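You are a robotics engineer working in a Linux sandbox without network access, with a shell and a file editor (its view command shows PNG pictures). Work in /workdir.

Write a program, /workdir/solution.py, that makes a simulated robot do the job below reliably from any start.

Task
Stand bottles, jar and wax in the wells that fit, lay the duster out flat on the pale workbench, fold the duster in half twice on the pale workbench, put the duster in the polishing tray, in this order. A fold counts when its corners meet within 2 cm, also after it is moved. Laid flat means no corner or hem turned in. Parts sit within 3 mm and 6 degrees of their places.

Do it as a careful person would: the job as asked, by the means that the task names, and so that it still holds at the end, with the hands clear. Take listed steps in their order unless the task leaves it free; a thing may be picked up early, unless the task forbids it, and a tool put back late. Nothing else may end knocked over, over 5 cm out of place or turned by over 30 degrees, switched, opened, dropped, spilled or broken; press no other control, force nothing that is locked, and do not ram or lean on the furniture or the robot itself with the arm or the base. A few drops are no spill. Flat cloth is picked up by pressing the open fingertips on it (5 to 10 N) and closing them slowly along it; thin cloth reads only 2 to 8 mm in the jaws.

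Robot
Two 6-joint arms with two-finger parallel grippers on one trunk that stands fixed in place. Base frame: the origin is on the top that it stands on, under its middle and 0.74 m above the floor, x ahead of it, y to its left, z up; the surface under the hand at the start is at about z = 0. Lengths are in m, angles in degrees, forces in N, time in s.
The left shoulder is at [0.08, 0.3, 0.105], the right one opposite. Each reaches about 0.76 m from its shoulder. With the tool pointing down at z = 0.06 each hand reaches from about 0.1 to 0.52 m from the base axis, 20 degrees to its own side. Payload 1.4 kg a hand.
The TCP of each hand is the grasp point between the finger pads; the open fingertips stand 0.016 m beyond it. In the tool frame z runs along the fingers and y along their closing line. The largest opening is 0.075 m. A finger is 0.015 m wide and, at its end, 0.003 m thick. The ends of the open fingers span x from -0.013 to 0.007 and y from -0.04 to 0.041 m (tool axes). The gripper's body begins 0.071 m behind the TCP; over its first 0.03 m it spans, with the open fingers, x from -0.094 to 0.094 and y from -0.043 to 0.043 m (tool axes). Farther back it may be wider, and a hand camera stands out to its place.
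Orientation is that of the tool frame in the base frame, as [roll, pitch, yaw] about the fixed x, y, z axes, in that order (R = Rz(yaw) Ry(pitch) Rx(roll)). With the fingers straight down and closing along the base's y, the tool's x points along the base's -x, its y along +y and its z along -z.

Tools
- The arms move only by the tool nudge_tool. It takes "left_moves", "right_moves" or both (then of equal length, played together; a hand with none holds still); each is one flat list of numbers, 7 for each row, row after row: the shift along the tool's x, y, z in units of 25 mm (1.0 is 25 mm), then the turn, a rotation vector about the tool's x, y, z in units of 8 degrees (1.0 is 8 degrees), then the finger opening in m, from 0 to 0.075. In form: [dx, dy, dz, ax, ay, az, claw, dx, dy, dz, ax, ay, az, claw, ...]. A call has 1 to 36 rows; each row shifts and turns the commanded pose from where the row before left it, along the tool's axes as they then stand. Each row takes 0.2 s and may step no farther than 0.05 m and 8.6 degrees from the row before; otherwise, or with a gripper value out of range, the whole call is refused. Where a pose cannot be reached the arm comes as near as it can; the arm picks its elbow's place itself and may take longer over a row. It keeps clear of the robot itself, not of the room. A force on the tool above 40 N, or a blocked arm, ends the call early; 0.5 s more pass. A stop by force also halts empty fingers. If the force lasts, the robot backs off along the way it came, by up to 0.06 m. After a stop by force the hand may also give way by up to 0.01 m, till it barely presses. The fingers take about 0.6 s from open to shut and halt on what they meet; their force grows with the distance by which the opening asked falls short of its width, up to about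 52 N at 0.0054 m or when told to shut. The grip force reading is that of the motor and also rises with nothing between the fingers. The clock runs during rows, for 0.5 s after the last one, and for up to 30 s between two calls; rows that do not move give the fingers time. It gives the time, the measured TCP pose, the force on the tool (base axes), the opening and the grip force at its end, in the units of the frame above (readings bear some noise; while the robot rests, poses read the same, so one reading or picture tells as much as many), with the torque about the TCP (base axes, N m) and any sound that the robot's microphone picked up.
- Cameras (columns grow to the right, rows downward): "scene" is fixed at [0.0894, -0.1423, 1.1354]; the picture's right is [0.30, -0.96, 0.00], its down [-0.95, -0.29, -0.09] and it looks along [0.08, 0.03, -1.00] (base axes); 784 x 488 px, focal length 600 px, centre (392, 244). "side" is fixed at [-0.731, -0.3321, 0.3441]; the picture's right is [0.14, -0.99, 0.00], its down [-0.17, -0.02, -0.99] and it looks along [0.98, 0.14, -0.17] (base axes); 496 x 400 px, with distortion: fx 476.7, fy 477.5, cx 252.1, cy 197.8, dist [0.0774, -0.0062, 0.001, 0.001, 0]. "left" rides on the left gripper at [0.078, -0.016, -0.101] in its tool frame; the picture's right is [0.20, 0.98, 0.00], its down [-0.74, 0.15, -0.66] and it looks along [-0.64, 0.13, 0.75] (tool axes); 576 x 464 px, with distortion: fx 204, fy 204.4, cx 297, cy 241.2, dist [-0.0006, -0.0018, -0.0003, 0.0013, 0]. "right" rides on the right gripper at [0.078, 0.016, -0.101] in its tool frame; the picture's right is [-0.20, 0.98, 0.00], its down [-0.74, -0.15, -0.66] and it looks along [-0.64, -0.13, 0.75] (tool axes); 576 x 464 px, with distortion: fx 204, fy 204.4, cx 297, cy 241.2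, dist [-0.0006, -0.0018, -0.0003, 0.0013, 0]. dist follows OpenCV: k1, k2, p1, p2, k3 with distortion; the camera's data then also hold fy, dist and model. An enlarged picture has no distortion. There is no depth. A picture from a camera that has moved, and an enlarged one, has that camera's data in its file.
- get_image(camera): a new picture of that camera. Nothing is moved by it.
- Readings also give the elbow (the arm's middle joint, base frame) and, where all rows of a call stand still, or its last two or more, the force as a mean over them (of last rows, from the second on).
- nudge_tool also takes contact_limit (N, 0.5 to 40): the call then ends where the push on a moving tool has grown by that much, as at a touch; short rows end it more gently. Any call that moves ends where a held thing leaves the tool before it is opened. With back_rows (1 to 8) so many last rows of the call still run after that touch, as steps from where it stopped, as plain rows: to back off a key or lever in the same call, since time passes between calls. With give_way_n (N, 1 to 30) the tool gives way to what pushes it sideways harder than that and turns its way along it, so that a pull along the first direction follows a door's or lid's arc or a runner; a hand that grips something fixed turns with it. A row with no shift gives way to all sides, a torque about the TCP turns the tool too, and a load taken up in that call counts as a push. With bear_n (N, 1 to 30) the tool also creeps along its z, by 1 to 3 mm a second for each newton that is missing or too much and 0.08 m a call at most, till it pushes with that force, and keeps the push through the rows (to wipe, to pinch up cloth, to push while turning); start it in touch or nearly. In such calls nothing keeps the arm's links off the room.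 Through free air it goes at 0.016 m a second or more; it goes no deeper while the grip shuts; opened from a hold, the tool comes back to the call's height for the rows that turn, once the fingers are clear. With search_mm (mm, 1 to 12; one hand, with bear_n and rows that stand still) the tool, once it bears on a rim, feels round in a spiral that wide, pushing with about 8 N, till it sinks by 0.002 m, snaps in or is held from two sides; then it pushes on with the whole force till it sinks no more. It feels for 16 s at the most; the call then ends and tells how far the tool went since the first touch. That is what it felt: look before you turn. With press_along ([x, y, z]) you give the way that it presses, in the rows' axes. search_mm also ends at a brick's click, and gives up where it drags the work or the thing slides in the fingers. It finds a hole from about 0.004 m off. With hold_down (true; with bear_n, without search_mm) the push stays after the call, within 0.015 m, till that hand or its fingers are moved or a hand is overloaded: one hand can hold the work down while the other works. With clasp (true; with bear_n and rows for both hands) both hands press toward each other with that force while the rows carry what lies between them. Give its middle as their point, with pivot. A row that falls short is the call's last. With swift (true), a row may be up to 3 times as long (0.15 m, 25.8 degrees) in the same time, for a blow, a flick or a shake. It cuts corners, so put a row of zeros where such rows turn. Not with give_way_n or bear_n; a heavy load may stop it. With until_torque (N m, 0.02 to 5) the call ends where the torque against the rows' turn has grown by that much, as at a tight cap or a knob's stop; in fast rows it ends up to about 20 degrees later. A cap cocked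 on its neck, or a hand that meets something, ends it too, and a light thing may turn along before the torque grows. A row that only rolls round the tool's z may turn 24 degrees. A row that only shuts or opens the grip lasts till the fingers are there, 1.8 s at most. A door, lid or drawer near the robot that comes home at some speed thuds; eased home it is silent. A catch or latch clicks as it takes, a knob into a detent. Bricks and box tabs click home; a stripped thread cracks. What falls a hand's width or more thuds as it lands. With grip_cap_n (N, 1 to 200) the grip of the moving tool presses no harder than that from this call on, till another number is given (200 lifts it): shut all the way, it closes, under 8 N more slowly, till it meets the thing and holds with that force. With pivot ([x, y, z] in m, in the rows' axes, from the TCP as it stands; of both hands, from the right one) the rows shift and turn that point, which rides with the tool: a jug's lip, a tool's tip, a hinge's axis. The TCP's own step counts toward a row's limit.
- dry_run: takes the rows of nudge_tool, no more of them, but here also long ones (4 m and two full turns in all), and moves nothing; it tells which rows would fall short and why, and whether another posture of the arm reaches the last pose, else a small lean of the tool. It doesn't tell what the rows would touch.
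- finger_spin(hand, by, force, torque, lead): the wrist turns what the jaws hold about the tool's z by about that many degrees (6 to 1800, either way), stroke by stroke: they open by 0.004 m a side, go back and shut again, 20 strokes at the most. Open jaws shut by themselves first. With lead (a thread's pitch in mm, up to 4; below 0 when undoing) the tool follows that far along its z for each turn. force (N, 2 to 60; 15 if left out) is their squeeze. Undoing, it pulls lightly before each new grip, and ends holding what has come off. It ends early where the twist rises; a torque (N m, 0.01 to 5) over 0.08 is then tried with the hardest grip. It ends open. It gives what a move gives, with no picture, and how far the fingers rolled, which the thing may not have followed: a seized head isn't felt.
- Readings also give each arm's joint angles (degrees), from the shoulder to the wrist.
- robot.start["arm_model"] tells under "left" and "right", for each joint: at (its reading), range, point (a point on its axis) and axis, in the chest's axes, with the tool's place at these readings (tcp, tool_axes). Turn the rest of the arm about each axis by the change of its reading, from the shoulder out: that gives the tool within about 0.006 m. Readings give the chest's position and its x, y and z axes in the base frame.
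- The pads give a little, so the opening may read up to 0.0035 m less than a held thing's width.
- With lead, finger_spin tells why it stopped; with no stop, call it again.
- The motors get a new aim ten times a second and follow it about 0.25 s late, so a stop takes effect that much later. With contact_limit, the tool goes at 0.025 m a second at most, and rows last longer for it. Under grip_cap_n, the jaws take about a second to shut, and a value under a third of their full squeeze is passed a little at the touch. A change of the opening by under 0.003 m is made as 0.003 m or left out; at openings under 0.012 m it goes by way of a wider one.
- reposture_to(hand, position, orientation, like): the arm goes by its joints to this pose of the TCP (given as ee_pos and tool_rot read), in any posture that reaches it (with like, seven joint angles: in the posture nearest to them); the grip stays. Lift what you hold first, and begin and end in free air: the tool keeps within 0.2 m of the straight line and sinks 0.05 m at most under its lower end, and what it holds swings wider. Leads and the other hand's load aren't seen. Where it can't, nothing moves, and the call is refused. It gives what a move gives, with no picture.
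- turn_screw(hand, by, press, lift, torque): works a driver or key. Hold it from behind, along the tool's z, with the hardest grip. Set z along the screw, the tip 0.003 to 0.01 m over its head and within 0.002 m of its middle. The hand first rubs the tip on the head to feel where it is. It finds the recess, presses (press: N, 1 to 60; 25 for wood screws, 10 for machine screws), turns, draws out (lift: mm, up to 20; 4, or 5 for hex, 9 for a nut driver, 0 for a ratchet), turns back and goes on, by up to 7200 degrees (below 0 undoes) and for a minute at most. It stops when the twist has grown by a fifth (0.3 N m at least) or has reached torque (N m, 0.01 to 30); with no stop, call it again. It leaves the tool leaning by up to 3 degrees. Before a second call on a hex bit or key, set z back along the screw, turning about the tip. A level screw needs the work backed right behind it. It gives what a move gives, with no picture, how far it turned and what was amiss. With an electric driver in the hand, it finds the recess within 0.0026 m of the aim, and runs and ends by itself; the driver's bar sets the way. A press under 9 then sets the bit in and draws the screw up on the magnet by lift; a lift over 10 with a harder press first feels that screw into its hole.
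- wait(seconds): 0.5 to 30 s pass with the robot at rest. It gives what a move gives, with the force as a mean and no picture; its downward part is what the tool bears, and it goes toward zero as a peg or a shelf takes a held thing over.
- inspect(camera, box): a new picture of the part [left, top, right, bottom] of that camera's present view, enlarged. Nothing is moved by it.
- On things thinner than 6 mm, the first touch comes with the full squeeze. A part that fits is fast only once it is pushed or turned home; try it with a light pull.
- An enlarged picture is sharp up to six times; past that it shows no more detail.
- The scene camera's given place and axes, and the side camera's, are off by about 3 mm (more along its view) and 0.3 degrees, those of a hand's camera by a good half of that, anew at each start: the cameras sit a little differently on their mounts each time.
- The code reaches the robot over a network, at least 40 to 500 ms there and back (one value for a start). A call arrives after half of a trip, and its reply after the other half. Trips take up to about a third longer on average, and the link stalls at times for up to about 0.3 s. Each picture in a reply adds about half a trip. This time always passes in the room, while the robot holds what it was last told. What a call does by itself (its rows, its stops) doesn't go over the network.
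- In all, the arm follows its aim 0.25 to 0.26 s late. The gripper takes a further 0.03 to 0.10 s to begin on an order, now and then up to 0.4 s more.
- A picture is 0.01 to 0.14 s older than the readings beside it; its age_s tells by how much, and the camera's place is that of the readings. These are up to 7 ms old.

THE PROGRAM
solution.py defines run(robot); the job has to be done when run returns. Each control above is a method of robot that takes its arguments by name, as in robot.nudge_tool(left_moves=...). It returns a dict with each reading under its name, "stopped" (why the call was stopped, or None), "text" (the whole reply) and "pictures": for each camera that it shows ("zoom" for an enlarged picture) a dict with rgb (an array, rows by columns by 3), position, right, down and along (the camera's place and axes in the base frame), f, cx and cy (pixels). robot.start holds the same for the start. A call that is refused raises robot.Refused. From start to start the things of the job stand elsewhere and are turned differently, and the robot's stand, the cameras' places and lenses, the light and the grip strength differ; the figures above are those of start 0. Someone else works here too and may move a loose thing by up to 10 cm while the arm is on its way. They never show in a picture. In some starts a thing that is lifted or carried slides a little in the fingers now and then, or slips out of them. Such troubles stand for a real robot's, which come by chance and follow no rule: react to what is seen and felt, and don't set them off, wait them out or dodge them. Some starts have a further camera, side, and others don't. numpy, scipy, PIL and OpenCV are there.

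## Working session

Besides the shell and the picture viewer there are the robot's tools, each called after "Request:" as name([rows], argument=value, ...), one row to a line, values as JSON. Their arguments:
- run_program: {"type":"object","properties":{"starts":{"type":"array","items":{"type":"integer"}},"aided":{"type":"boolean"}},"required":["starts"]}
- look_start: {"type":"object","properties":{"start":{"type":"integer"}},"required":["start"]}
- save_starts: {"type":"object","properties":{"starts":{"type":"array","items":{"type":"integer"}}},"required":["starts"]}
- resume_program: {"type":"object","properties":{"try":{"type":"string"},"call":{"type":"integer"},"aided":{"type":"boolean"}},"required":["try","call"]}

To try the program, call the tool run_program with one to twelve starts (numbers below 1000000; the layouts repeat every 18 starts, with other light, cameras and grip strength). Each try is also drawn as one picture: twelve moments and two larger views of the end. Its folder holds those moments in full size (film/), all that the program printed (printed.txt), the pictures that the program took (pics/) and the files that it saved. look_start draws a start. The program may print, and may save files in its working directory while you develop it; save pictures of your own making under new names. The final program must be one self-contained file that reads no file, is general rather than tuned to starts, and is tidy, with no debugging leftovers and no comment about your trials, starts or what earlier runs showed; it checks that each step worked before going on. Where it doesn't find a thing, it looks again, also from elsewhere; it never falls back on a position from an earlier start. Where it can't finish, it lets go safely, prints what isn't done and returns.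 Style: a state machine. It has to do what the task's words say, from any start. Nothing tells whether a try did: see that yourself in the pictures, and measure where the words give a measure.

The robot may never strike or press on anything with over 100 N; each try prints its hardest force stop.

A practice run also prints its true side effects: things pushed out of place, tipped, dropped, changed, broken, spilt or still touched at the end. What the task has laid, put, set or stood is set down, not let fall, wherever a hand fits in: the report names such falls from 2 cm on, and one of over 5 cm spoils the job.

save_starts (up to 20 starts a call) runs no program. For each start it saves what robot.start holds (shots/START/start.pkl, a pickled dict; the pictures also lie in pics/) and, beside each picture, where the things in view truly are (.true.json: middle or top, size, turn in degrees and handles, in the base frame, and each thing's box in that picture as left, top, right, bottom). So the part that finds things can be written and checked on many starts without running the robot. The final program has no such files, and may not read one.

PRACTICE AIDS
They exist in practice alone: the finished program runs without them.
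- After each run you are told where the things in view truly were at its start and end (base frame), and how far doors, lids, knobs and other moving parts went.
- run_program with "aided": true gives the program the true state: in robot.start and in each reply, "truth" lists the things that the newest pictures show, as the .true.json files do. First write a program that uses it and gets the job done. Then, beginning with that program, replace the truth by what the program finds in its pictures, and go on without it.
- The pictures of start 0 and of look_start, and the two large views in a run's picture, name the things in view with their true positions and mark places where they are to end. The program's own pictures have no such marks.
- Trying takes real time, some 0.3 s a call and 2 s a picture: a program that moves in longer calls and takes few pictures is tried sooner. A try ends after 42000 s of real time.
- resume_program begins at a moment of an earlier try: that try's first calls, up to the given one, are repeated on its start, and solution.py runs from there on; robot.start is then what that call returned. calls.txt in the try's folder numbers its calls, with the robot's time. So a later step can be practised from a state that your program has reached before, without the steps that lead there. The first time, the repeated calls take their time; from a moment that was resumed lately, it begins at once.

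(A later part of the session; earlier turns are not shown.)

```bash
cd /workdir; sed -n 135,195p parts/85_fold.py; cat parts/80_spread.py
```

```text
class Folder:
    """Folds the duster by lifting it along the line of the fold and laying it down, and draws it into the tray."""

    def __init__(self, hands):
        self.hands, self.room, self.rig = hands, hands.room, hands.rig
        self.side = self.room.open_side
        self.near, self.far = self.rig.arms[::self.side]
        self.ridges = itertools.cycle(((0.014, 0.067, 0.053), (0.016, 0.062, 0.051), (0.012, 0.064, 0.052)))

    def fold_sheet(self, outline):
        """The first fold: it leaves a strip that lies across the robot's front with its open edge away."""
        hands, arms = self.hands, self.rig.arms
        right, left = Sheet(outline).ends(vec(0, 1))
        along = unit(left - right)
        spots = [outline.check_line(end + 0.015 * way, end + 0.08 * way, 0.014)[0][0] for end, way in ((left, -along), (right, along))]
        turn, span = heading(spots[0] - spots[1]) - 90, dist(*spots) + 0.004
        pinches = hands.together(*(hands.pinches(arm, spot, turn - 90 * arm.side, PINCH) for arm, spot in zip(arms, spots)))
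        if pinches is None:
            raise Setback("the middles of the duster's sides are out of reach")
        hands.take(pinches)
        hands.carry(arms, [bar(np.mean(spots, 0), 0.19, span, (-90, 90), turn)], 0.02)
        stations = (0.29, 0.19), (0.3, 0.16), (0.12, 0.07), (0.05, 0.025), (0, 0.008)
        hands.carry(arms, [bar(vec(STRIP_X + x, 0.025 * self.side), z, span, (-90, 90)) for x, z in stations])
        hands.let_go(arms, 0.02)

    def come_over(self, pinch):
        """Bring a hand over its spot, from the side if the other already holds the cloth and has to tilt away."""
        arm, other = pinch.arm, self.rig.other(pinch.arm)
        approach, neighbour = [(0, 0.065)], []
        if other.holding:
            place = vec(other.tip()[:2], 0.02)
            aside = grant(self.room, [[Wish(other, place, other.aimed()[1]),
                                       Wish(arm, vec(pinch.spot, 0.012), pinch.R, pinch.width, FIXED)]])[0][0]
            other.follow([aside], step=0.015)
            other.settle(*aside)
            approach, neighbour = [(0, 0.05), (0.03, 0.07), (0.08, 0.09)], [Wish(other, place, aside[1], give=FIXED)]
        wishes = [Wish(arm, vec(pinch.spot + [0, arm.side * y], z), pinch.R, pinch.width, FREE) for y, z in approach]
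        first, *rest = [poses[0] for poses in grant(self.room, [[wish, *neighbour] for wish in wishes])[::-1]]
        self.room.travel(arm, arm.joints_for(*first), pinch.width)
        if rest and arm.follow(rest, step=0.015):
            raise Setback(f"the {arm.name} hand met something on its way")

    def hem_pinch(self, end, place):
        return self.hands.hem_pinch(self.near, end.outline, place, end.inward, end.yaw, 2)

    def grip_hem(self, pinch):
        arm = pinch.arm
        if arm.follow([pinch.pose(0.02)], step=0.015):
            raise Setback("the fingers met something on their way down")
        arm.settle(*pinch.pose(0.02))
        arm.follow([pinch.pose(0.009)], step=0.008)
        self.hands.gather([pinch])

    def raise_ridge(self, end):
        """Stroke the open edge inward so that both layers stand up in a ridge, and hold that, leaning away from the end."""
        inset, depth, width = next(self.ridges)
        spot = end.outline.edge_from(end.outer + depth * end.inward, -end.along) - (inset + OPEN / 2) * end.along
        pinches = [Pinch(self.near, spot, end.yaw - 90 * self.side, lean, OPEN, -OPEN / 2 * end.along) for lean in np.linspace(0, RIDGE_LEAN, 9)]
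        self.hands.come_down(pinches[:1])
# --------------------------------------------------------- spreading the duster

PINCH, TAUT, NEAR_HEM, HANGING, EAR = 0.05, 0.37, 0.145, (0.43, 0.42), 0.0092


def bar(middle, z, span, yaws, turn=0.0, leans=(0, 0)):
    """A station for both hands, a span apart on a line that is turned from the y axis."""
    return [vec(middle + side * span / 2 * toward(90 + turn), z, yaw + turn, lean)
            for side, yaw, lean in zip((1, -1), yaws, leans)]


class Pair:
    """Two pinches and the way on which they lift the cloth until it hangs across the robot's front."""

    def __init__(self, pinches, turn, centre_y):
        self.pinches, self.turn, self.centre_y, self.by_hem = pinches, turn, centre_y, bool(pinches[0].step)
        self.yaws = [pinch.yaw - turn for pinch in pinches]
        line = pinches[0].end - pinches[1].end
        self.span = np.linalg.norm(line) - 0.004
        middle, goal, slant = pinches[1].end + line / 2, vec(0.37, centre_y), wrap(heading(line) - 90)
        self.lift = [bar(middle + (goal - middle) * t, 0.06 + 0.2 * t, self.span, [y + (turn - slant) * (1 - t) for y in self.yaws],
                         slant * (1 - t), [pinch.lean * (1 - t) for pinch in pinches]) for t in np.linspace(0, 1, 5)]

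    def at(self, x, z):
        """The station at a distance and height; held by its hem, the cloth hangs down farther."""
        return bar(vec(x, self.centre_y), z + 0.024 * (self.by_hem and z > 0.2), self.span, self.yaws)


class Spreader:
    """Gets the duster flat by lifting it again and again by two tips of its outline and laying it out."""

    def __init__(self, hands):
        self.hands, self.room, self.rig = hands, hands.room, hands.rig
        self.random = np.random.default_rng(0)
        self.centre_y = 0.03 * self.room.open_side
        self.laid_outward, self.folded, self.wiped = False, False, []
        self.share, self.stalls, self.ripples = 0.0, 0, 0.0

    def tip_pinches(self, arm, outline, tip, turn):
        """The pinches that an arm can make at a tip, each with its cost."""
        options = []
        for yaw, cost in ((-90, 0), (-45, 0.5), (0, 0.7), (45, 1.2)):
            yaw = turn + arm.side * yaw
            spot, closing = outline.spot(tip, yaw, PINCH), toward(yaw + 90)
            if spot is not None:
                drift = PINCH / 2 * np.clip(2 * closing @ toward(tip.inward), -1, 1) * closing
                options += [(cost + abs(pinch.lean) / 30 + dist(spot, tip.place) / 0.02, pinch)
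                            for pinch in self.hands.pinches(arm, spot, yaw, PINCH, drift)]
        return options

    def hem_pinches(self, outline, stretch):
        """The turn of a whole hem that faces the robot and the pinches that take it by its edge, if there are such."""
        turn, pinches = heading(-stretch.outward), []
        if stretch.length < 0.31 or abs(turn) > 30 or stretch.along_weave < 0.4 or stretch.bulge > 0.03:
            return []
        for arm, tip in zip(self.rig.arms, sorted(stretch.ends, key=lambda tip: -tip.place[1])):
            for place in tip.place - arm.side * np.outer((0.016, 0.022, 0.028), toward(turn + 90)):
                if outline.grid.read(outline.depth, place + HEM_DEPTH * toward(turn)) > 0.012:
                    break
            with contextlib.suppress(Setback):
                pinches.append(self.hands.hem_pinch(arm, outline, place, toward(turn), turn - 90 * arm.side, 1))
        return [(-9, turn, *pinches)] if len(pinches) == 2 and all(map(self.hands.can_make, pinches)) else []

    def plan_pair(self, outline, stretch):
        """The best way for the two hands to take a stretch by its ends, or None."""
        hands, options = self.hands, self.hem_pinches(outline, stretch)
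        for tips in (stretch.ends, stretch.ends[::-1]):
            turn = wrap(heading(tips[0].place - tips[1].place) - 90)
            if abs(turn) < 110:
                choices = [self.tip_pinches(arm, outline, tip, turn) for arm, tip in zip(self.rig.arms, tips)]
                cost = abs(turn) / 45 + 2 * (outline.share > 0.8) * (stretch.outward @ toward(turn) > 0)
                options += [(a + b + cost, turn, left, right) for (a, left), (b, right) in itertools.product(*choices)]
        options = (option for option in sorted(options, key=lambda option: option[0]) if hands.apart(option[2:]))
        for _, turn, *pinches in itertools.islice(options, 4):
            pair = Pair(pinches, turn, self.centre_y)
            try:
                hands.course(self.rig.arms, [[vec(p.end, 0.01, p.yaw, p.lean) for p in pinches], *pair.lift,
                                             *(pair.at(*station) for station in (HANGING, *self.inward_way(), (0.24, 0.03)))])
                return pair
            except Setback:
                continue
        return None

    def corner_wipe(self, outline):
        """The stroke that skims outward over a turned-in corner of a flat part of the duster, or None."""
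        sheet = Sheet(outline)
        corners = sorted(sheet.points(), key=lambda corner: corner[0][0])
        if self.laid_outward and outline.share > 0.85:
            corners = corners[:2]
        elif outline.share < 0.92 or sheet.side_gap > 0.015 or max(gap for _, gap in corners) > 0.032:
            return None
        for corner, gap in corners:
            before = [0.035] + [earlier for place, earlier in self.wiped if dist(corner, place) < 0.04]
            if EAR <= gap < before[-1] - 0.003 and len(before) < 3:
                arm, out, run = self.rig.arms[int(corner[1] < sheet.middle[1])], unit(corner - sheet.middle), 0.035 + 2 * gap
                strokes = [pinch for turn in (0, 45, -45, 90, -90) for pinch in self.hands.pinches(
                    arm, corner - (run + 0.006) * out, arm.bearing(corner) + turn, 0.0, run * out)]
                if strokes:
                    self.wiped.append((corner, gap))
                    return min(strokes, key=lambda stroke: abs(stroke.lean))
        return None

    def wipe(self, stroke):
        """Skim a fingertip along the stroke, just above the cloth, and press down at its end."""
        self.hands.come_down([stroke])
        stroke.arm.settle(*stroke.pose(0.006))
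        stroke.arm.follow([stroke.pose(0.006, 1)], step=0.006)
        self.hands.press([stroke], [1] * 8, None, 3)
        self.rig.rise([stroke.arm], 0.04)

    def step(self, outline):
        """Wipe a turned-in corner flat, or else lift and lay the duster once, in the way that promises most.

        A duster that is flat but for its corners is turned over, so that what is tucked under comes to the top, and
        more ripples are let pass afterwards. A folded one is taken by its open edge. The longer nothing changes, the
        more chance has a say.
        """
        stroke = self.corner_wipe(outline)
        if stroke:
            return self.wipe(stroke)
        turn_over = outline.share > 0.93 and not self.laid_outward
        near_first = -2 if self.folded else 2 * (turn_over or self.laid_outward)
        self.stalls = self.stalls + 1 if abs(outline.share - self.share) < 0.05 and not turn_over else 0
        self.ripples = min(self.ripples + 0.002 * turn_over, 0.004)
        self.laid_outward, self.folded, self.wiped, self.share = False, False, [], outline.share

        def merit(stretch):
            return stretch.merit - near_first * stretch.outward[0] + self.random.normal(0, 0.2 + 0.4 * self.stalls)

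        for stretch in sorted(outline.stretches(), key=merit, reverse=True)[:10]:
            pair = self.plan_pair(outline, stretch)
            if pair:
                far_side = stretch.outward @ toward(pair.turn) > 0
                self.hands.take(pair.pinches)
                self.hang(pair)
                if pair.span > 0.28 and (turn_over or far_side and outline.share > 0.7):
                    return self.lay_outward(pair)
                return self.lay_inward(pair, not far_side and pair.span > 0.26)
        return self.toss(outline)

    def hang(self, pair):
        """Lift the cloth, draw it taut between the hands, and shake it out."""
        hands, arms = self.hands, self.rig.arms
        hands.carry(arms, [*pair.lift, pair.at(*HANGING)])
        reached = pair.span
        while reached > pair.span - 0.015 and pair.span < TAUT:
            pair.span += 0.025
            hands.carry(arms, [pair.at(*HANGING)])
            reached = dist(arms[0].tip(), arms[1].tip())
        pair.span = min(reached + 0.004, TAUT)
        hands.carry(arms, [pair.at(*HANGING)])
        hands.shake(arms, 3)

    def lay_outward(self, pair):
        """Lay the cloth away from the robot, which leaves its free hem flat and near."""
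        end = min(self.room.front - 0.04, 0.56)
        stations = (0.29, 0.36), (0.28, 0.325), (0.42, 0.25), (end, 0.1), (end, 0.02)
        self.hands.carry(self.rig.arms, [pair.at(*station) for station in stations])
        self.hands.let_go(self.rig.arms)
        self.laid_outward = True

    def inward_way(self):
        """Stations (x, z) on which the cloth comes toward the robot over the bench's edge, if there is one."""
        front = self.room.front
        if front > 0.64:
            return (0.63, 0.36), (0.63, 0.325), (0.42, 0.21)
        return (front + 0.06, 0.35), (front + 0.07, 0.2), (front - 0.05, 0.1), (front - 0.15, 0.06)

    def lay_inward(self, pair, gently):
        """Draw the cloth toward the robot, which opens what is folded under."""
        hands, arms, end = self.hands, self.rig.arms, NEAR_HEM + PINCH + 0.008
        hands.carry(arms, [pair.at(*station) for station in (*self.inward_way(), (end + 0.07, 0.045))])
        landing = gently and hands.together(*(
            hands.pinches(arm, at[:2] - drift, at[3], pinch.width, drift) for arm, at, pinch in zip(arms, pair.at(end, 0), pair.pinches)
            for drift in [(rot_z(-pair.turn) @ pinch.drift)[:2]]))
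        if landing:
            self.land(landing, pair.by_hem)
        else:
            hands.carry(arms, [pair.at(end, 0.015)])
            hands.let_go(arms)

    def land(self, pinches, by_hem):
        """Set held corners down so that they point the right way, unroll them, and draw the hem straight."""
        rig, arms = self.rig, self.rig.arms

        def pose(pinch, back, z, tilt):
            poses = ((vec(pinch.end + [back, 0], z) - R @ FINGERTIP, R) for R in (rot_y(t) @ pinch.R for t in range(tilt, -1, -4)))
            return next((pose for pose in poses if slack(pinch.arm.joints_for(*pose)) > 2), pinch.pose(z, 1))

        tilt = 0 if by_hem else 28
        stations = (0.022, 0.035, tilt), (0.012, 0.01, tilt), (0, 0.007, 0)
        self.hands.run(arms, lines(arms, [[pose(pinch, *station) for pinch in pinches] for station in stations], 0.01, 5))
        self.hands.undo(pinches)
        rig.follow(arms, [[(p + [-0.015, arm.side * 0.008, 0], R) for arm in arms for p, R in [arm.aimed()]]], step=0.005,
                   bear_n=5, press_along=downward(pinches))
        rig.rise(arms, 0.04)
        overhang = NEAR_HEM + SIDE + 0.008 + 0.02 * by_hem - self.room.front
        if overhang > 0.004:
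            self.draw_in(vec(-overhang, -0.4 * overhang * self.room.open_side))

    def draw_in(self, way):
        """Slide the flat cloth toward the robot, where the bench is too short for it."""
        both = self.hands.together(*(
            [pinch for yaw in (0, -45, -90) for pinch in self.hands.pinches(
                arm, vec(NEAR_HEM + 0.05, self.centre_y + arm.side * 0.12), arm.side * yaw, 0.04, way)] for arm in self.rig.arms))
        if both:
            self.hands.push(both, 5)

    def toss(self, outline):
        """Lift the duster with one hand, shake it out, and lay it down between the arms."""
        hands, side = self.hands, 1 if outline.middle[1] > -0.1 * self.room.open_side else -1
        arm = self.rig.arms[side < 0]
        room_for_fingers = np.minimum(outline.depth[outline.mask], 0.03) + np.minimum(self.room.grid.read(self.room.clutter_gap, outline.cells), 0.1) / 3
        merits = room_for_fingers + self.random.uniform(0, 0.006, len(outline.cells))
        pinches = (pinch for spot in outline.cells[np.argsort(-merits)[:4000:40]] for turn in (0, 45, -45, 90, -90)
                   for pinch in hands.pinches(arm, spot, arm.bearing(spot) + turn, 0.06))
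        pinch = next(pinches, None)
        if pinch is None:
            raise Setback("no place on the duster is within reach")
        hands.take([pinch])
        roll, start = pinch.yaw - arm.bearing(pinch.spot), pinch.spot
        raised = arm.axis[:2] + max(arm.radius(start), 0.3) * toward(arm.bearing(start))

        def station(place, z):
            return [vec(place, z, arm.bearing(place) + roll, 0)]

        swing = [arm.axis[:2] + 0.42 * toward(angle) for angle in np.linspace(arm.bearing(start), -50 * side, 5)]
        hands.carry([arm], [[vec(start, 0.12, pinch.yaw, pinch.lean)], station(raised, 0.33), *(station(place, 0.55) for place in swing)])
        hands.shake([arm], 3)
        hands.carry([arm], [station(vec(0.33, self.centre_y + y * side), z) for y, z in ((-0.12, 0.5), (-0.11, 0.3), (0.14, 0.03))])
        hands.let_go([arm])
```

```bash
cd /workdir; cat parts/60_cloth.py; cat parts/70_hands.py
```

```text
# ------------------------------------------------------------ seeing the duster

SIDE = 0.356


class Tip:
    """A pointed place of the duster's outline, with the directions of its two flanks."""

    def __init__(self, index, place, rays):
        self.index, self.place, self.rays = index, place, rays
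        self.inward = heading(rays[0] + rays[1])
        self.angle = abs(wrap(heading(rays[0]) - heading(rays[1])))


class Stretch:
    """A fairly straight part of the outline between two tips, and how well it lies along the weave."""

    def __init__(self, ends, outward, bulge, along_weave):
        self.ends, self.outward, self.bulge, self.along_weave = ends, outward, bulge, along_weave
        self.length = dist(ends[0].place, ends[1].place)
        self.middle = (ends[0].place + ends[1].place) / 2
        self.merit = (min(self.length, 0.34) / 0.1 + 2 * along_weave - bulge / 0.02
                      - sum(abs(tip.angle - 90) for tip in ends) / 60 - max(self.length - 0.37, 0) / 0.03)


class Outline:
    """The duster as one picture shows it, laid out on the bench."""

    def __init__(self, cam, grid, searched, blocked, level=0.003):
        self.grid, places = grid, grid.places()
        self.rgb, seen = grid.picture(cam, level)
        self.seen = seen & (sample(blocked, project(cam, np.dstack([places, 0 * seen]))) == 0)
        cloth = (yellower_than_wood(self.rgb, self.seen) > 0.23) & seen & searched
        labels, _ = ndimage.label(ndimage.binary_opening(cloth, iterations=2))
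        self.mask = ndimage.binary_fill_holes(labels == 1 + np.argmax(np.bincount(labels.ravel(), minlength=2)[1:]))
        self.share = self.mask.sum() * grid.cell ** 2 / SIDE ** 2
        if self.share < 0.015:
            raise Setback("the duster is not to be seen")
        contour = max(cv2.findContours(self.mask.astype(np.uint8), cv2.RETR_EXTERNAL, cv2.CHAIN_APPROX_NONE)[0], key=len)
        self.rim = grid.place(contour[:, 0, ::-1])
        self.cells = places[self.mask]
        self.middle = self.cells.mean(0)
        self.depth = ndimage.distance_transform_edt(self.mask) * grid.cell
        self.clear = ndimage.binary_erosion(self.seen, iterations=int(0.008 / grid.cell))
        self.in_view = grid.read(self.clear, self.rim)

    def tips(self):
        """The outline's pointed places that lie in plain view."""
        disc = np.hypot(*(np.indices((41, 41)) - 20)) * self.grid.cell < 0.025
        angles = 360 * self.grid.read(cv2.filter2D(self.mask.astype(np.float32), -1, disc / disc.sum()), self.rim) - 8
        tips = []
        for k in np.flatnonzero((angles == ndimage.minimum_filter1d(angles, 31, mode="wrap")) & (angles < 145) & self.in_view):
            flanks = [self.rim[(k + way * np.arange(5, 28)) % len(self.rim)] for way in (1, -1)]
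            middles = [flank.mean(0) for flank in flanks]
            rays = [np.linalg.svd(flank - middle)[2][0] for flank, middle in zip(flanks, middles)]
            rays = [ray * np.sign(ray @ (middle - self.rim[k])) for ray, middle in zip(rays, middles)]
            apex = middles[0] + rays[0] * np.linalg.lstsq(np.transpose(rays), middles[1] - middles[0], rcond=None)[0][0]
            if all(dist(self.rim[k], tip.place) > 0.015 for tip in tips):
                tips.append(Tip(k, apex if dist(apex, self.rim[k]) < 0.007 else self.rim[k], rays))
        return tips

    def weave(self):
        """For each cell, the strength of the red check line through it times e to the 4i(its heading)."""
        red = tints(self.rgb, 1.2)[1]
        xx, xy, yy = (cv2.Sobel(red, cv2.CV_32F, 2 - k, k, ksize=5) for k in (2, 1, 0))
        bend = (xx - yy + 2j * xy)[self.mask]
        strength = np.minimum(abs(bend), np.maximum(-(xx + yy)[self.mask], 0)) * (self.depth[self.mask] > 0.006)
        return np.maximum(strength - 2 * np.median(abs(bend)), 0) * np.exp(2j * np.angle(bend))

    def stretches(self):
        weave, found = self.weave(), []
        for a, b in itertools.permutations(self.tips(), 2):
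            along, length = unit(b.place - a.place), dist(a.place, b.place)
            across = np.array([-along[1], along[0]])
            bulge = abs((np.roll(self.rim, -a.index, 0)[:(b.index - a.index) % len(self.rim) + 1] - a.place) @ across).max()
            if length > 0.11 and bulge < 0.06:
                run, depth = ((self.cells - a.place) @ np.column_stack([along, across])).T
                lines = weave[(run > 0) & (run < length) & (abs(depth) < 0.06)]
                match = (lines.sum() * np.exp(-4j * np.radians(heading(along)))).real / (abs(lines).sum() + 1e-9)
                found.append(Stretch((a, b), across * np.sign((a.place - self.middle) @ across), bulge, match))
        return found

    def check_line(self, a, b, reach):
        """Points on the straight red line that runs within reach of the way from a to b, and how clearly it shows."""
        offsets, shares = np.outer(np.arange(-reach, reach, 0.001), toward(heading(b - a) + 90)), np.linspace(0, 1, 30)[:, None]
        tried = ((a + offsets)[:, None, None] * (1 - shares) + (b + offsets)[:, None] * shares).reshape(-1, 30, 2)
        redness = np.sort(sample(tints(self.rgb, 0.8)[1], self.grid.index(tried)[..., ::-1] + 0.5))[:, :22].mean(1)
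        return tried[redness.argmax()], redness.max() - np.median(redness)

    def crease(self, a, b):
        """How dark the furrow is that runs near the way from a to b."""
        light = sum(tints(self.rgb, 1.0)[:2])
        band = np.linspace(a, b, 20)[:, None] + np.linspace(-0.025, 0.025, 35)[:, None] * toward(heading(b - a) + 90)
        return np.median(self.grid.read(ndimage.grey_closing(light, 13) - light, band).max(1))

    def edge_from(self, place, inward):
        """Where the cloth begins on a line through a place near its edge."""
        line = place + np.arange(-0.02, 0.03, 0.001)[:, None] * inward
        return line[self.grid.read(self.mask, line).argmax()]

    def spot(self, tip, yaw, width):
        """The place nearest to a tip where both open fingers come down on cloth, or None."""
        near = self.cells[np.linalg.norm(self.cells - tip.place, axis=1) < 0.06]
        soles = np.array([side * width / 2 * toward(yaw + 90) + end * 0.005 * toward(yaw) for side in (-1, 1) for end in (-1, 1)])
        near = near[self.grid.read(self.depth, near[:, None] + soles).min(1) > 0.008]
        return near[np.linalg.norm(near - tip.place, axis=1).argmin()] if len(near) else None


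def crossing(*lines):
    """Where two lines cross, each fitted to some points of a rim."""
    sides = []
    for points in lines:
        dx, dy, x, y = cv2.fitLine((1000 * points).astype(np.float32), cv2.DIST_L1, 0, 0.01, 0.01).ravel()
        sides.append(vec(-dy, dx, (dy * x - dx * y) / 1000))
    x, y, scale = np.cross(*sides)
    return vec(x, y) / (scale or 1e-9)


class Sheet:
    """The four-sided figure that fits an outline best, and how far the outline strays from it."""

    def __init__(self, outline):
        self.rim = rim = outline.rim[outline.in_view] if outline.in_view.any() else outline.rim
        box = cv2.minAreaRect(rim.astype(np.float32))
        self.size, corners = np.array(box[1]), cv2.boxPoints(box).astype(float)
        for _ in range(2):
            sides = [self.beside(a, b, 0.08 * dist(a, b), 0.92 * dist(a, b)) for a, b in zip(corners, np.roll(corners, -1, 0))]
            corners = np.array([crossing(sides[k - 1], sides[k]) for k in range(4)])
        self.corners, following = corners, np.roll(corners, -1, 0)
        self.lengths = np.linalg.norm(following - corners, axis=1)
        self.midpoints, self.middle = (corners + following) / 2, corners.mean(0)
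        border = corners + (following - corners) * np.linspace(0, 1, 100)[:, None, None]
        gaps = np.linalg.norm(border[:, :, None] - rim, axis=3)
        missing = gaps.min(2) * outline.grid.read(outline.clear, border)
        self.stray, self.side_gap = max(gaps.min((0, 1)).max(), missing.max()), missing[17:83].max()
        self.shown = outline.in_view.mean()

    def beside(self, a, b, first, last):
        """The rim's points beside a part of the line from a to b."""
        run, off = (self.rim - a) @ unit(b - a), (self.rim - a) @ toward(heading(b - a) + 90)
        near = self.rim[(run > first) & (run < last) & (abs(off) < 0.04)]
        return near if len(near) > 10 else np.array([a, b])

    def points(self):
        """For each corner, the point in which its two flanks would meet, and by how much the cloth falls short of that."""
        points = [crossing(*(self.beside(self.corners[k], self.corners[k - j], 0.032, 0.085) for j in (1, 3))) for k in range(4)]
        return [(point, np.linalg.norm(self.rim - point, axis=1).min()) for point in points]

    def ends(self, way):
        """The midpoints of the two opposite sides that lie hindmost and foremost in a direction."""
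        k = np.argmin(self.midpoints @ way)
        return self.midpoints[k], self.midpoints[k - 2]

    def fits(self, long, short, under, over, stray):
        """Whether it is a rectangle of these sides, within so much under and over, and the outline keeps to it."""
        excess = np.sort(self.lengths) - [short, short, long, long]
        return bool(excess.min() > -under and excess.max() < over and self.stray < stray)


def outline_in(room, cam, low, high, cell=0.0015, level=0.003):
    """The outline of the duster within a rectangle of the bench, or None."""
    grid = Grid(low, high, cell)
    cells = np.dstack([grid.places(), np.full(grid.shape, level)]).reshape(-1, 3)
    behind = [hidden_by(cells, cam["position"], t.foot, t.radius + 0.007, t.height + 0.004) for t in room.tray.containers]
    searched = ((cells[:, 0] < room.front + 0.04) & ~np.any(behind, 0)).reshape(grid.shape)
    blocked = room.arm_mask(cam) if cam["position"][2] > OVERHEAD else finger_mask(cam["rgb"])
    try:
        return Outline(cam, grid, searched, blocked, level)
    except Setback:
        return None


def search_duster(room):
    """The duster's rough outline, sought over all the bench: from above, past the arms, then with the hand cameras."""
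    rig, bench = room.rig, ((-0.1, -0.9), (0.75, 0.9), 0.004, 0.015)

    def views():
        yield rig.picture("scene")
        room.clear_view(np.vstack([patch((0.1, y - 0.15), (0.45, y + 0.15)) for y in (-0.55, 0.55)]))
        yield rig.picture("scene")
        for y, arm in itertools.product((0.55, 0.1), rig.arms):
            yield look_at(room, arm, patch((0.1, arm.side * y - 0.15), (0.45, arm.side * y + 0.15)))

    for cam in views():
        outline = outline_in(room, cam, *bench)
        if outline:
            return outline
    raise Setback("the duster is not to be seen")


def see_duster(room, low, high, level=0.003, enough=1.0):
    """The duster's outline, or enough of it, from an enlarged picture of where it should lie, or else of where it is found."""
    rig, low, high, points = room.rig, vec(low), vec(high), patch(low, high)
    for _ in range(3):
        room.clear_view(points)
        cam = rig.close_up("scene", rig.scene, patch(low - 0.03, high + 0.03))
        room.survey(cam)
        outline = outline_in(room, cam, low - 0.03, high + 0.03, level=level)
        if outline and outline.in_view.mean() >= enough:
            return outline
        rim = (outline or search_duster(room)).rim
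        low, high = rim.min(0) - 0.04, rim.max(0) + 0.04
        points = np.column_stack([rim + 0.15 * (rim - rim.mean(0)), np.zeros(len(rim))])[::len(rim) // 60 + 1]
        if outline and not in_picture(rig.scene, project(rig.scene, points)).all():
            break
    arm = rig.arms[0 if rim[:, 1].mean() > 0 else 1]
    other = outline_in(room, look_at(room, arm, patch(low, high)), low - 0.03, high + 0.03, level=level)
    if other and (other.in_view.mean() >= enough or not outline):
        return other
    if not outline:
        raise Setback("the duster is not to be seen")
    return outline

# ---------------------------------------------------------- handling the duster

HOVER, ELBOW_EASY, HEM_DEPTH, LAYER, NO_CLOTH = 0.05, 38, 0.032, 0.001, 0.00015


class Pinch:
    """A way to pinch cloth: where the open fingertips come down, and the hand's drift in closing.

    With a step, the finger toward which the hand drifts stands that much higher than the other. With a twist, the
    hand turns about the vertical as it drifts.
    """

    def __init__(self, arm, spot, yaw, lean, width, drift=(0, 0), step=0.0, twist=0.0):
        self.arm, self.spot, self.yaw, self.lean, self.width = arm, spot, yaw, lean, width
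        self.R, self.drift, self.step, self.twist = attitude(yaw, lean), vec(drift, 0), step, twist
        self.end = spot + self.drift[:2]

    def pose(self, height=0.0, closed=0.0):
        """The tool's pose with the fingertips at a height and closed by a share of the way."""
        roll = np.degrees(self.step / max(self.width * (1 - closed), 0.02))
        R = rot_z(closed * self.twist) @ rot(roll * np.cross(unit(self.drift), UP)) @ self.R
        return vec(self.spot, height) + closed * self.drift - R @ FINGERTIP, R

    def postures(self):
        """Joint angles and openings: hovering, set down, and shut."""
        return [(self.arm.joints_for(*self.pose(z, closed)), self.width * (1 - closed)) for z, closed in ((HOVER, 0), (0, 0), (0, 1))]

    def balls(self):
        return [self.arm.spheres(q, width) for q, width in self.postures]


def closing(width, end=0.0, pace=0.004, dwell=1):
    """Openings, row by row, for pressing, then closing slowly; the last bit is one step, as the gripper needs."""
    return [width] * 10 + list(np.arange(width, max(end, 0.013) - 0.0005, -pace).repeat(dwell)) + [end] * (1 if end else 4)


def downward(pinches):
    """The way down in the axes of the hands that make these pinches."""
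    return unit(sum(pinch.R.T @ -UP for pinch in pinches)).tolist()


class Hands:
    """Pinching, carrying and laying cloth with one arm or both."""

    def __init__(self, room):
        self.room, self.rig = room, room.rig

    def holders(self):
        return [arm for arm in self.rig.arms if arm.holding]

    def pinches(self, arm, spot, yaw, width, drift=(0, 0), twist=0.0):
        """The pinches on a spot that an arm can make, by their lean about the closing line, upright first."""
        leans = sorted(range(-45, 46, 5), key=abs)
        return filter(self.can_make, (Pinch(arm, spot, yaw, lean, width, drift, twist=twist) for lean in leans))

    def can_make(self, pinch):
        room, soles = self.room, pinch.spot + np.outer([-0.5, 0, 0.5], pinch.width * toward(pinch.yaw + 90))
        return (not room.tray.in_the_way(soles) and all(slack(q) > 3 for q, _ in pinch.postures)
                and all(room.clearance(pinch.arm, q, w, touching=True, others=False) > 0.004 for q, w in pinch.postures))

    @staticmethod
    def hem_pinch(arm, outline, place, inward, yaw, layers):
        """The upright pinch that has one finger on the bench and one on the cloth, and stands the edge up between them."""
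        width = HEM_DEPTH + 0.009
        spot = outline.edge_from(place, inward) + (HEM_DEPTH - width / 2) * inward
        for lean in sorted(range(-12, 13, 3), key=abs):
            pinch = Pinch(arm, spot, yaw, lean, width, inward * width / 2, layers * LAYER)
            if slack(arm.joints_for(*pinch.pose(0.022))) > 3:
                return pinch
        raise Setback(f"the {arm.name} hand cannot stand upright on the duster")

    @staticmethod
    def apart(both):
        return all(ball_gap(a, b) > 0.028 for a, b in itertools.product(*(pinch.balls for pinch in both)))

    def together(self, left, right):
        """Of the pinches open to the two hands, the most upright two that keep the arms apart, or None."""
        return next(filter(self.apart, sorted(itertools.product(left, right), key=lambda both: sum(p.lean ** 2 for p in both))), None)

    def come_down(self, pinches):
        """Bring the open fingertips to just above the cloth."""
        rig, arms = self.rig, [pinch.arm for pinch in pinches]
        for pinch in pinches:
            self.room.make_way(pinch.arm, [q for q, _ in pinch.postures])
        for pinch in pinches:
            self.room.travel(pinch.arm, pinch.postures[0][0], pinch.width)
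        rig.settle(arms, [pinch.pose(HOVER) for pinch in pinches], 0.004)
        if rig.follow(arms, [[pinch.pose(0.025) for pinch in pinches]], step=0.015):
            raise Setback("the fingers met something on their way down")
        rig.settle(arms, [pinch.pose(0.025) for pinch in pinches])
        rig.follow(arms, [[pinch.pose(0.007) for pinch in pinches]], step=0.008, contact_limit=15)

    def take(self, pinches):
        """Press the open fingertips on the cloth and close them slowly."""
        self.come_down(pinches)
        self.gather(pinches)

    def gather(self, pinches):
        width, by_hem = pinches[0].width, pinches[0].step
        self.stroke(pinches, closing(width, pace=0.0031, dwell=2) if by_hem else closing(width), 8 if by_hem else 7)
        self.clamp(pinches, 0.014 if by_hem else 0.008)

    def clamp(self, pinches, lift):
        """Squeeze with the full force, lift a little, and check that there is cloth between the fingers."""
        rig, arms = self.rig, [pinch.arm for pinch in pinches]
        rig.hold(arms, rows=2, grip_cap_n=40)
        rig.rise(arms, lift, grip_cap_n=200)
        for arm, pinch in zip(arms, pinches):
            arm.attitude, arm.holding = (pinch.yaw, pinch.lean), arm.reading("width") > NO_CLOTH
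        if not all(arm.holding for arm in arms):
            self.undo(pinches)
            rig.rise(arms, 0.04)
            raise Setback("a pinch took no cloth")

    def press(self, pinches, shares, widths, force):
        """Bear on the bench while the hands go through shares of their drift, with these openings."""
        arms = [pinch.arm for pinch in pinches]
        heights = [(p + R @ FINGERTIP)[2] for p, R in (arm.aimed() for arm in arms)]
        paths = [[pinch.arm.joints_for(*pinch.pose(z, share)) for share in shares] for pinch, z in zip(pinches, heights)]
        return self.rig.play(arms, paths, widths, bear_n=force, press_along=downward(pinches))

    def stroke(self, pinches, widths, force):
        """Bear on the bench while the opening runs through the widths and the hands drift along."""
        widths = np.array(widths)
        for _ in range(4):
            if not self.press(pinches, 1 - widths / pinches[0].width, widths, force):
                break
            widths = widths[abs(widths - np.mean([pinch.arm.reading("width") for pinch in pinches])).argmin():]

    def undo(self, pinches):
        """Undo pinches on the bench: the opening fingers spread the gathered cloth again."""
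        width = pinches[0].width
        self.rig.follow([pinch.arm for pinch in pinches], [[pinch.pose(0.006, 1) for pinch in pinches]], step=0.008)
        self.stroke(pinches, [0.0] * 8 + list(np.arange(0.013, width, 0.004)) + [width] * 2, 5)
        for pinch in pinches:
            pinch.arm.holding = False

    def push(self, pinches, force):
        """Slide lying cloth under the open fingertips, as far as the pinches drift."""
        self.come_down(pinches)
        steps = np.linspace(0, 1, 3 + int(max(np.linalg.norm(pinches[0].drift) / 0.008, abs(pinches[0].twist) / 2)))
        self.press(pinches, vec([0] * 9, steps, 1, 1), None, force)
        self.rig.rise([pinch.arm for pinch in pinches], 0.04)

    def let_go(self, arms, width=0.03):
        self.rig.hold(arms, width, 2)
        for arm in arms:
            arm.holding = False
        self.rig.rise(arms, 0.04)

    def pose(self, arm, tip, roll, lean, liked=0):
        """The pose with the fingertips at a place whose outward pitch is nearest to the liked one."""
        for pitch in sorted(range(-30, 100, 2), key=lambda pitch: abs(pitch - liked)):
            R = rot_z(arm.bearing(tip)) @ rot_y(-pitch) @ attitude(roll, lean)
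            q = arm.joints_for(tip - R @ FINGERTIP, R)
            if slack(q) > 4 and q[2] > ELBOW_EASY and self.room.clearance(arm, q, 0.0, touching=True, others=False) > 0.004:
                return tip - R @ FINGERTIP, R
        raise Setback(f"the {arm.name} hand cannot get to {np.round(tip, 2)}")

    def course(self, arms, stations):
        """The arms' poses, a short way apart, through stations that give (x, y, z, yaw, lean) for each fingertip."""
        stops = np.array([[vec(at[:3], wrap(at[3] - arm.bearing(at)), at[4]) for arm, at in zip(arms, station)]
                          for station in stations])
        poses = []
        for last, move in zip(stops, np.diff(stops, axis=0)):
            count = int(1 + max(np.linalg.norm(move[:, :3], axis=1).max() / 0.05, abs(move[:, 3]).max() / 15))
            for k in range(1, count + 1):
                poses.append(self.poses(arms, last + move * k / count))
        return poses

    def poses(self, arms, stop):
        """Poses for (x, y, z, roll, lean) of each hand; two hands pitch as far as it takes to keep them apart."""
        for pitch in range(0, 61, 6):
            poses = [self.pose(arm, at[:3], np.clip(at[3], -105, 105), at[4], pitch) for arm, at in zip(arms, stop)]
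            if len(arms) == 1 or self.gap([arm.joints_for(*pose) for arm, pose in zip(arms, poses)]) > 0.025:
                return poses
        raise Setback("the arms would meet")

    def gap(self, joints, width=0.0):
        return ball_gap(*(arm.spheres(q, width) for arm, q in zip(self.rig.arms, joints)))

    def carry(self, arms, stations, step=0.03):
        paths = lines(arms, self.course(arms, [[vec(arm.tip(), arm.attitude) for arm in arms], *stations]), step, 6)
        if len(arms) == 1:
            self.room.make_way(arms[0], paths[0][::3])
        self.run(arms, paths)
        for arm, at in zip(arms, stations[-1]):
            arm.attitude = at[3:]

    def run(self, arms, paths, **options):
        stopped = self.rig.play(arms, paths, **options)
        for arm in arms:
            arm.holding = arm.holding and arm.reading("width") > NO_CLOTH
        if stopped or not all(arm.holding for arm in arms):
            raise Setback(stopped or "the duster slipped out of the fingers")

    def shake(self, arms, times):
        """Jerk the hanging cloth up and down so that its tangles drop out."""
        poses = [arm.aimed() for arm in arms]
        drops = (0.06, 0.0) * times + (0.0,) * 4
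        self.run(arms, [[arm.joints_for(p - drop * UP, R) for drop in drops] for arm, (p, R) in zip(arms, poses)], swift=True)
```

```bash
cd /workdir; cat dev/reach.py; cat dev/sq.py; cat dev/f2.py; cat dev/sol_batch.py; cat dev/t45.py; cat dev/ul.py; cat dev/om.py
```

```text
"""offline reach check of fold 2 and transfer for both sides and rack directions"""
from smoke import *
class Stub:
    def __init__(s,m,size,turn):
        t=np.linspace(-.5,.5,120); a,b=size
        r=np.vstack([np.c_[t*a,0*t-b/2],np.c_[0*t+a/2,t*b],np.c_[-t*a,0*t+b/2],np.c_[0*t-a/2,-t*b]])
        s.rim=r@rot_z(turn)[:2,:2].T+m; s.middle=vec(m); s.in_view=np.ones(len(r),bool); s.clear=None; s.grid=s
    def edge_from(s,p,i): return p
    def read(s,a,p): return np.ones(p.shape[:-1])
least=[]
def spy_on(room):
    def clear(arm,q,w):
        c,r=arm.spheres(q,w); x,y,z=c.T
        g=[prism_gap(np.maximum(np.hypot(x-t.foot[0],y-t.foot[1])-t.radius,0),z,t.foot[2]+t.height) for t in room.tray.containers]
        return (np.min(g,0)-r).min(),(np.minimum(z,prism_gap(room.tray.gap(c),z,RIM_TOP))-r)[10:].min()
    play=getattr(Rig,'play0',Rig.play); Rig.play0=play
    def spy(rig,arms,paths,width=None,**k):
        for a,p in zip(arms,paths): least.extend(vec(clear(a,q,a.width),1,slack(q)/1000) for q in p[::2]+p[-1:])
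        r=play(rig,arms,paths,width,**k)
        least.append(vec(1,1,ball_gap(*(a.spheres(a.motor_joints(a.aim),a.width) for a in rig.arms)),1)); return r
    Rig.play=spy
def attempt(job,f):
    for a in job.rig.arms: a.holding=False; job.room.stand_aside(a,lambda q:-abs(q[0]))
    least.clear()
    try: f(); return mm(np.min(least,0))
    except Setback as e: return str(e)
if __name__=='__main__':
  for st in(9,0):
    for yaw in((90,),(-90,))[st==0]:
      job,fake=make(st); room=job.room; s=room.open_side; job.tray.put(vec(0.28,-0.285*s,yaw)); job.folder=F=Folder(job.hands); fake.thick=0.0026
      spy_on(room)
      gx=job.tray.to_base(vec(FREE_FLOOR,0))[0]; T=np.array(((0,0,0),(1,1,1),(-1,-1,-1),(1,-1,-1),(-1,1,1),(1,-1,1),(-1,-1,1)))
      print(st,s,yaw,'gx %.3f'%gx,[attempt(job,lambda:F.draw_into_tray(Stub(vec(gx+dx,s*(FOLD_EDGE_Y+.089+dy)),(.178,.178),turn))) for dx,dy,turn in T*[.018,.018,7]])
      fake.thick=0.0019; out=[]
      End.tunnel=lambda e,cam:(e.outer-0.05*e.along,e.outer,0.012); core.hand_close_up=lambda *a: None; End.layer_left=lambda *a:False
      for dx,dy,turn in T*[.025,.025,10]:
        o=Stub(vec(0,0),(.178,.356),turn); o=Stub(vec(STRIP_END)*[1,s]+[dx,dy*s]-End(o,s).outer,(.178,.356),turn)
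        Folder.lying_corner=lambda F,e,*a:(e,0,o)
        out.append(attempt(job,lambda:F.fold_strip(o)))
      print('   fold',out)
      print('   align',[attempt(job,lambda:F.align_strip(Stub(vec(.29,.025*s),(.178,.356),t))) for t in(0,10,-10)],[attempt(job,lambda:F.align_packet(Stub(vec(.27,.01*s),(.178,.178),t))) for t in(0,10,-10)])
"""compact sequence of the cloth stages"""
import sys,re
run=sys.argv[1]
for s in sys.argv[2].split(','):
    out=[]; last=None
    for l in open(f'/workdir/runs/{run}_start{s}/log.txt'):
        m=re.match(r'(\d+) see (\S+) (\S+) top (\S+) share (\S+) (\S+) stray (\d+) \S+ whole (\d) (.*)',l)
        if m:
            C=eval(m[2]); g=eval(m[9]); t=f"{m[1]}:{m[5][1:] if m[5][0]=='0' else m[5]}"
            if float(m[5])>0.9: t+=f"{m[6]}s{m[7]}z{max(c[2] for c in C)}"
            elif state in('fold_again',): t+=f"{m[6]}s{m[7]}g{sorted(g)[:2]}".replace(' ','')
            elif state in('bring_tray','stow_duster','return_tray'): t+=f"{m[6]}s{m[7]}g{max(g)}"
            if m[8]=='0': t+='(part)'
            if t.split(':',1)[1]!=last: out.append(t)
            last=t.split(':',1)[1]
        m=re.match(r'\d+ == (\w+)',l)
        if m:
            state=m[1]
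            if state not in('spread_duster','stand_containers','survey','calibrate'): out.append('<'+state.split('_')[0]+('2' if state=='fold_again' else '')+'>')
        m=re.match(r'\d+ +(inward|outward) (True|False)? ?span (\S+)',l)
        if m: out.append({'True':'G','False':'i',None:'O'}[m[2]]+m[3][2:4])
        if re.match(r'\d+ take HEM',l): out.append('h')
        if re.match(r'\d+ toss',l): out.append('T')
        if re.match(r'\d+ wipe',l): out.append('W')
        m=re.search(r"XX \w+\('(.*?)'\)",l)
        if m and state!='stand_containers': out.append('X('+' '.join(m[1].split()[1:4])+')')
    print('##',s,' '.join(out))
"""fold-2 results: offsets of the layers (bottom first) along the fold's run and along the end, from the bottom layer"""
import sys,re,glob,os
import numpy as np
for d in sorted(d for r in sys.argv[1:] for d in glob.glob(f'/workdir/runs/{r}_start*')):
    if not os.path.exists(d+'/log.txt'): continue
    state=''; info={}
    for l in open(d+'/log.txt'):
        m=re.match(r'(\d+) == (\w+)',l)
        if m: state=m[2]
        m=re.match(r'(\d+) +shut \[(.*?)\] (\S+) (\S+) tool (\S+)',l)
        if m and state=='fold_again': info=dict(tool=m[5],w=m[2]); 
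        m=re.match(r'(\d+) +lying (\w+) (\S+) (\S+) expected (\S+) (\S+)',l)
        if m:
            C=np.array(eval(m[6])); k=np.argsort(C[:,2])[:2]; info['seen']=m[2][0]+str((np.array(eval(m[3]))-C[k,:2]).tolist()).replace(' ',''); info['yaw']=float(m[4]); info['low']=k
        m=re.match(r'(\d+) +(laid|released) \[(.*?)\] \[(.*?)\] (\S+)',l)
        if m and state=='fold_again': info[m[2]]=np.array(eval(m[5]))
        m=re.match(r'(\d+) see (\S+) (\S+) top (\S+) share (\S+) (\S+) stray (\d+)',l)
        if m and 'released' in info and state in('stow_duster','return_tray') and info.get('st')!=state:
            C=np.array(eval(m[2]),float); low=info['low']; side=np.sign(C[:,1].mean()) if state=='stow_duster' else info['side']; info['side']=side
            a=np.radians(info['yaw']) if state=='stow_duster' else 0; along=np.array([np.cos(a),np.sin(a)]); ahead=side*np.array([-np.sin(a),np.cos(a)])
            if state=='stow_duster': info['o']=np.argsort(C[:,2]+100*~np.isin(np.arange(4),low))
            o=info['o']; D=C[o]-C[o[0]]; g=max(np.linalg.norm(p-q) for p in C for q in C)
            print(d[14:],m[1],state[:4],'run',np.rint(D[1:,:2]@ahead).astype(int),'along',np.rint(D[1:,:2]@along).astype(int),'z',C[o,2].astype(int),'gap %d'%g,*([info.get('tool'),info['seen'],info['yaw']] if state=='stow_duster' else []),m[6],'s'+m[7]); info['st']=state
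import sys; sys.path.insert(0,'/workdir/dev')
import w
def run(robot): w.fresh(robot,minutes=62,redo=50)
from smoke import *
install()
fs=[f for r in('143_start18','143_start21') for f in sorted(glob.glob(f'/workdir/runs/{r}/v*scenez.png'))][4::4]
for k,f in enumerate(fs[:16]):
    job,fake=make(18 if 'start18' in f else 21); fake.pic=load(f); t0=time.time(); G.rec.note(fake.pic)
    for a in job.rig.arms: job.room.stand_aside(a,lambda q:-abs(q[0]))
    job.spreader.laid_outward=k%2
    s=job.room.open_side
    try:
        o=outline_in(job.room,fake.pic,(0.05,min(-.2*s,.4*s)),(0.56,max(-.2*s,.4*s)))
        if o: print(f[14:],'%.2f'%o.share,is_flat(o),is_strip(o),is_packet(o),end=' '); job.spreader.step(o); print(job.spreader.laid_outward,job.spreader.wiped,'%.1fs'%(time.time()-t0))
    except Setback as e: print(f[14:],e)
"""looks of an unaided run: python3 dev/ul.py RUN START first last cols"""
from h import *
from core import *
from mont import mont
def ulooks(run,s):
    d=f'/workdir/runs/{run}_start{s}'
    for f in sorted(glob.glob(d+'/pics/*_zoom.png'),key=lambda f:int(os.path.basename(f).split('_')[0])):
        cam=load(f)
        if cam['position'][2]<0.8: continue
        g=Grid((0.07,-0.3),(0.6,0.42),0.0015)
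        try: o=Outline(cam,g,np.ones(g.shape,bool),np.zeros(cam['rgb'].shape[:2],np.uint8))
        except Setback: continue
        yield int(os.path.basename(f).split('_')[0]),o
if __name__=='__main__':
    run,s,a,b,cols=sys.argv[1],*map(int,sys.argv[2:6]); ims=[];labs=[]; last=0
    for n,o in ulooks(run,s):
        if not a<=n<=b: continue
        S=Sheet(o); P=sorted(S.points(),key=lambda p:(p[0][0]>S.middle[0],-p[0][1]))
        print(n,n-last,'%.2f'%o.share,np.rint(1000*np.sort(S.lengths)).astype(int),'str %.0f side %.0f'%(1000*S.stray,1000*S.side_gap),[int(1000*g) for _,g in P],'FLAT'*int(is_flat(o))); last=n
        ims.append(cv2.resize(o.rgb[::-1,::-1,::-1][10:330,110:430],(200,200),interpolation=cv2.INTER_AREA)); labs.append(str(n))
    cv2.imwrite('/workdir/view/m.png',mont(ims[:56],cols,1,labs[:56]))
"""montage of named pictures: run s:pattern ..."""
import sys,glob,os; sys.path.insert(0,'/workdir/dev')
from mont import *
run,cols,h=sys.argv[1],int(sys.argv[2]),int(sys.argv[3]); fs=[];labs=[]
for a in sys.argv[4:]:
    s,ps=a.split(':')
    for p in ps.split(','):
        if '-' in p:
            k=p[0]; lo,hi=map(int,p[1:].split('-')); got=[f for f in sorted(glob.glob(f'/workdir/runs/{run}_start{s}/{k}*.png')) if lo<=int(os.path.basename(f)[1:5])<=hi]
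        else: got=sorted(glob.glob(f'/workdir/runs/{run}_start{s}/{p[0]}{int(p[1:]):04d}*.png'))
        fs+=got; labs+=[s+':'+os.path.basename(f)[:-4] for f in got]
ims=[cv2.imread(f) for f in fs]; ims=[cv2.resize(i,(int(i.shape[1]*h/i.shape[0]),h),interpolation=cv2.INTER_AREA) for i in ims]
cv2.imwrite('/workdir/view/m.png',mont(ims,cols,1,labs)); print(len(fs))
```

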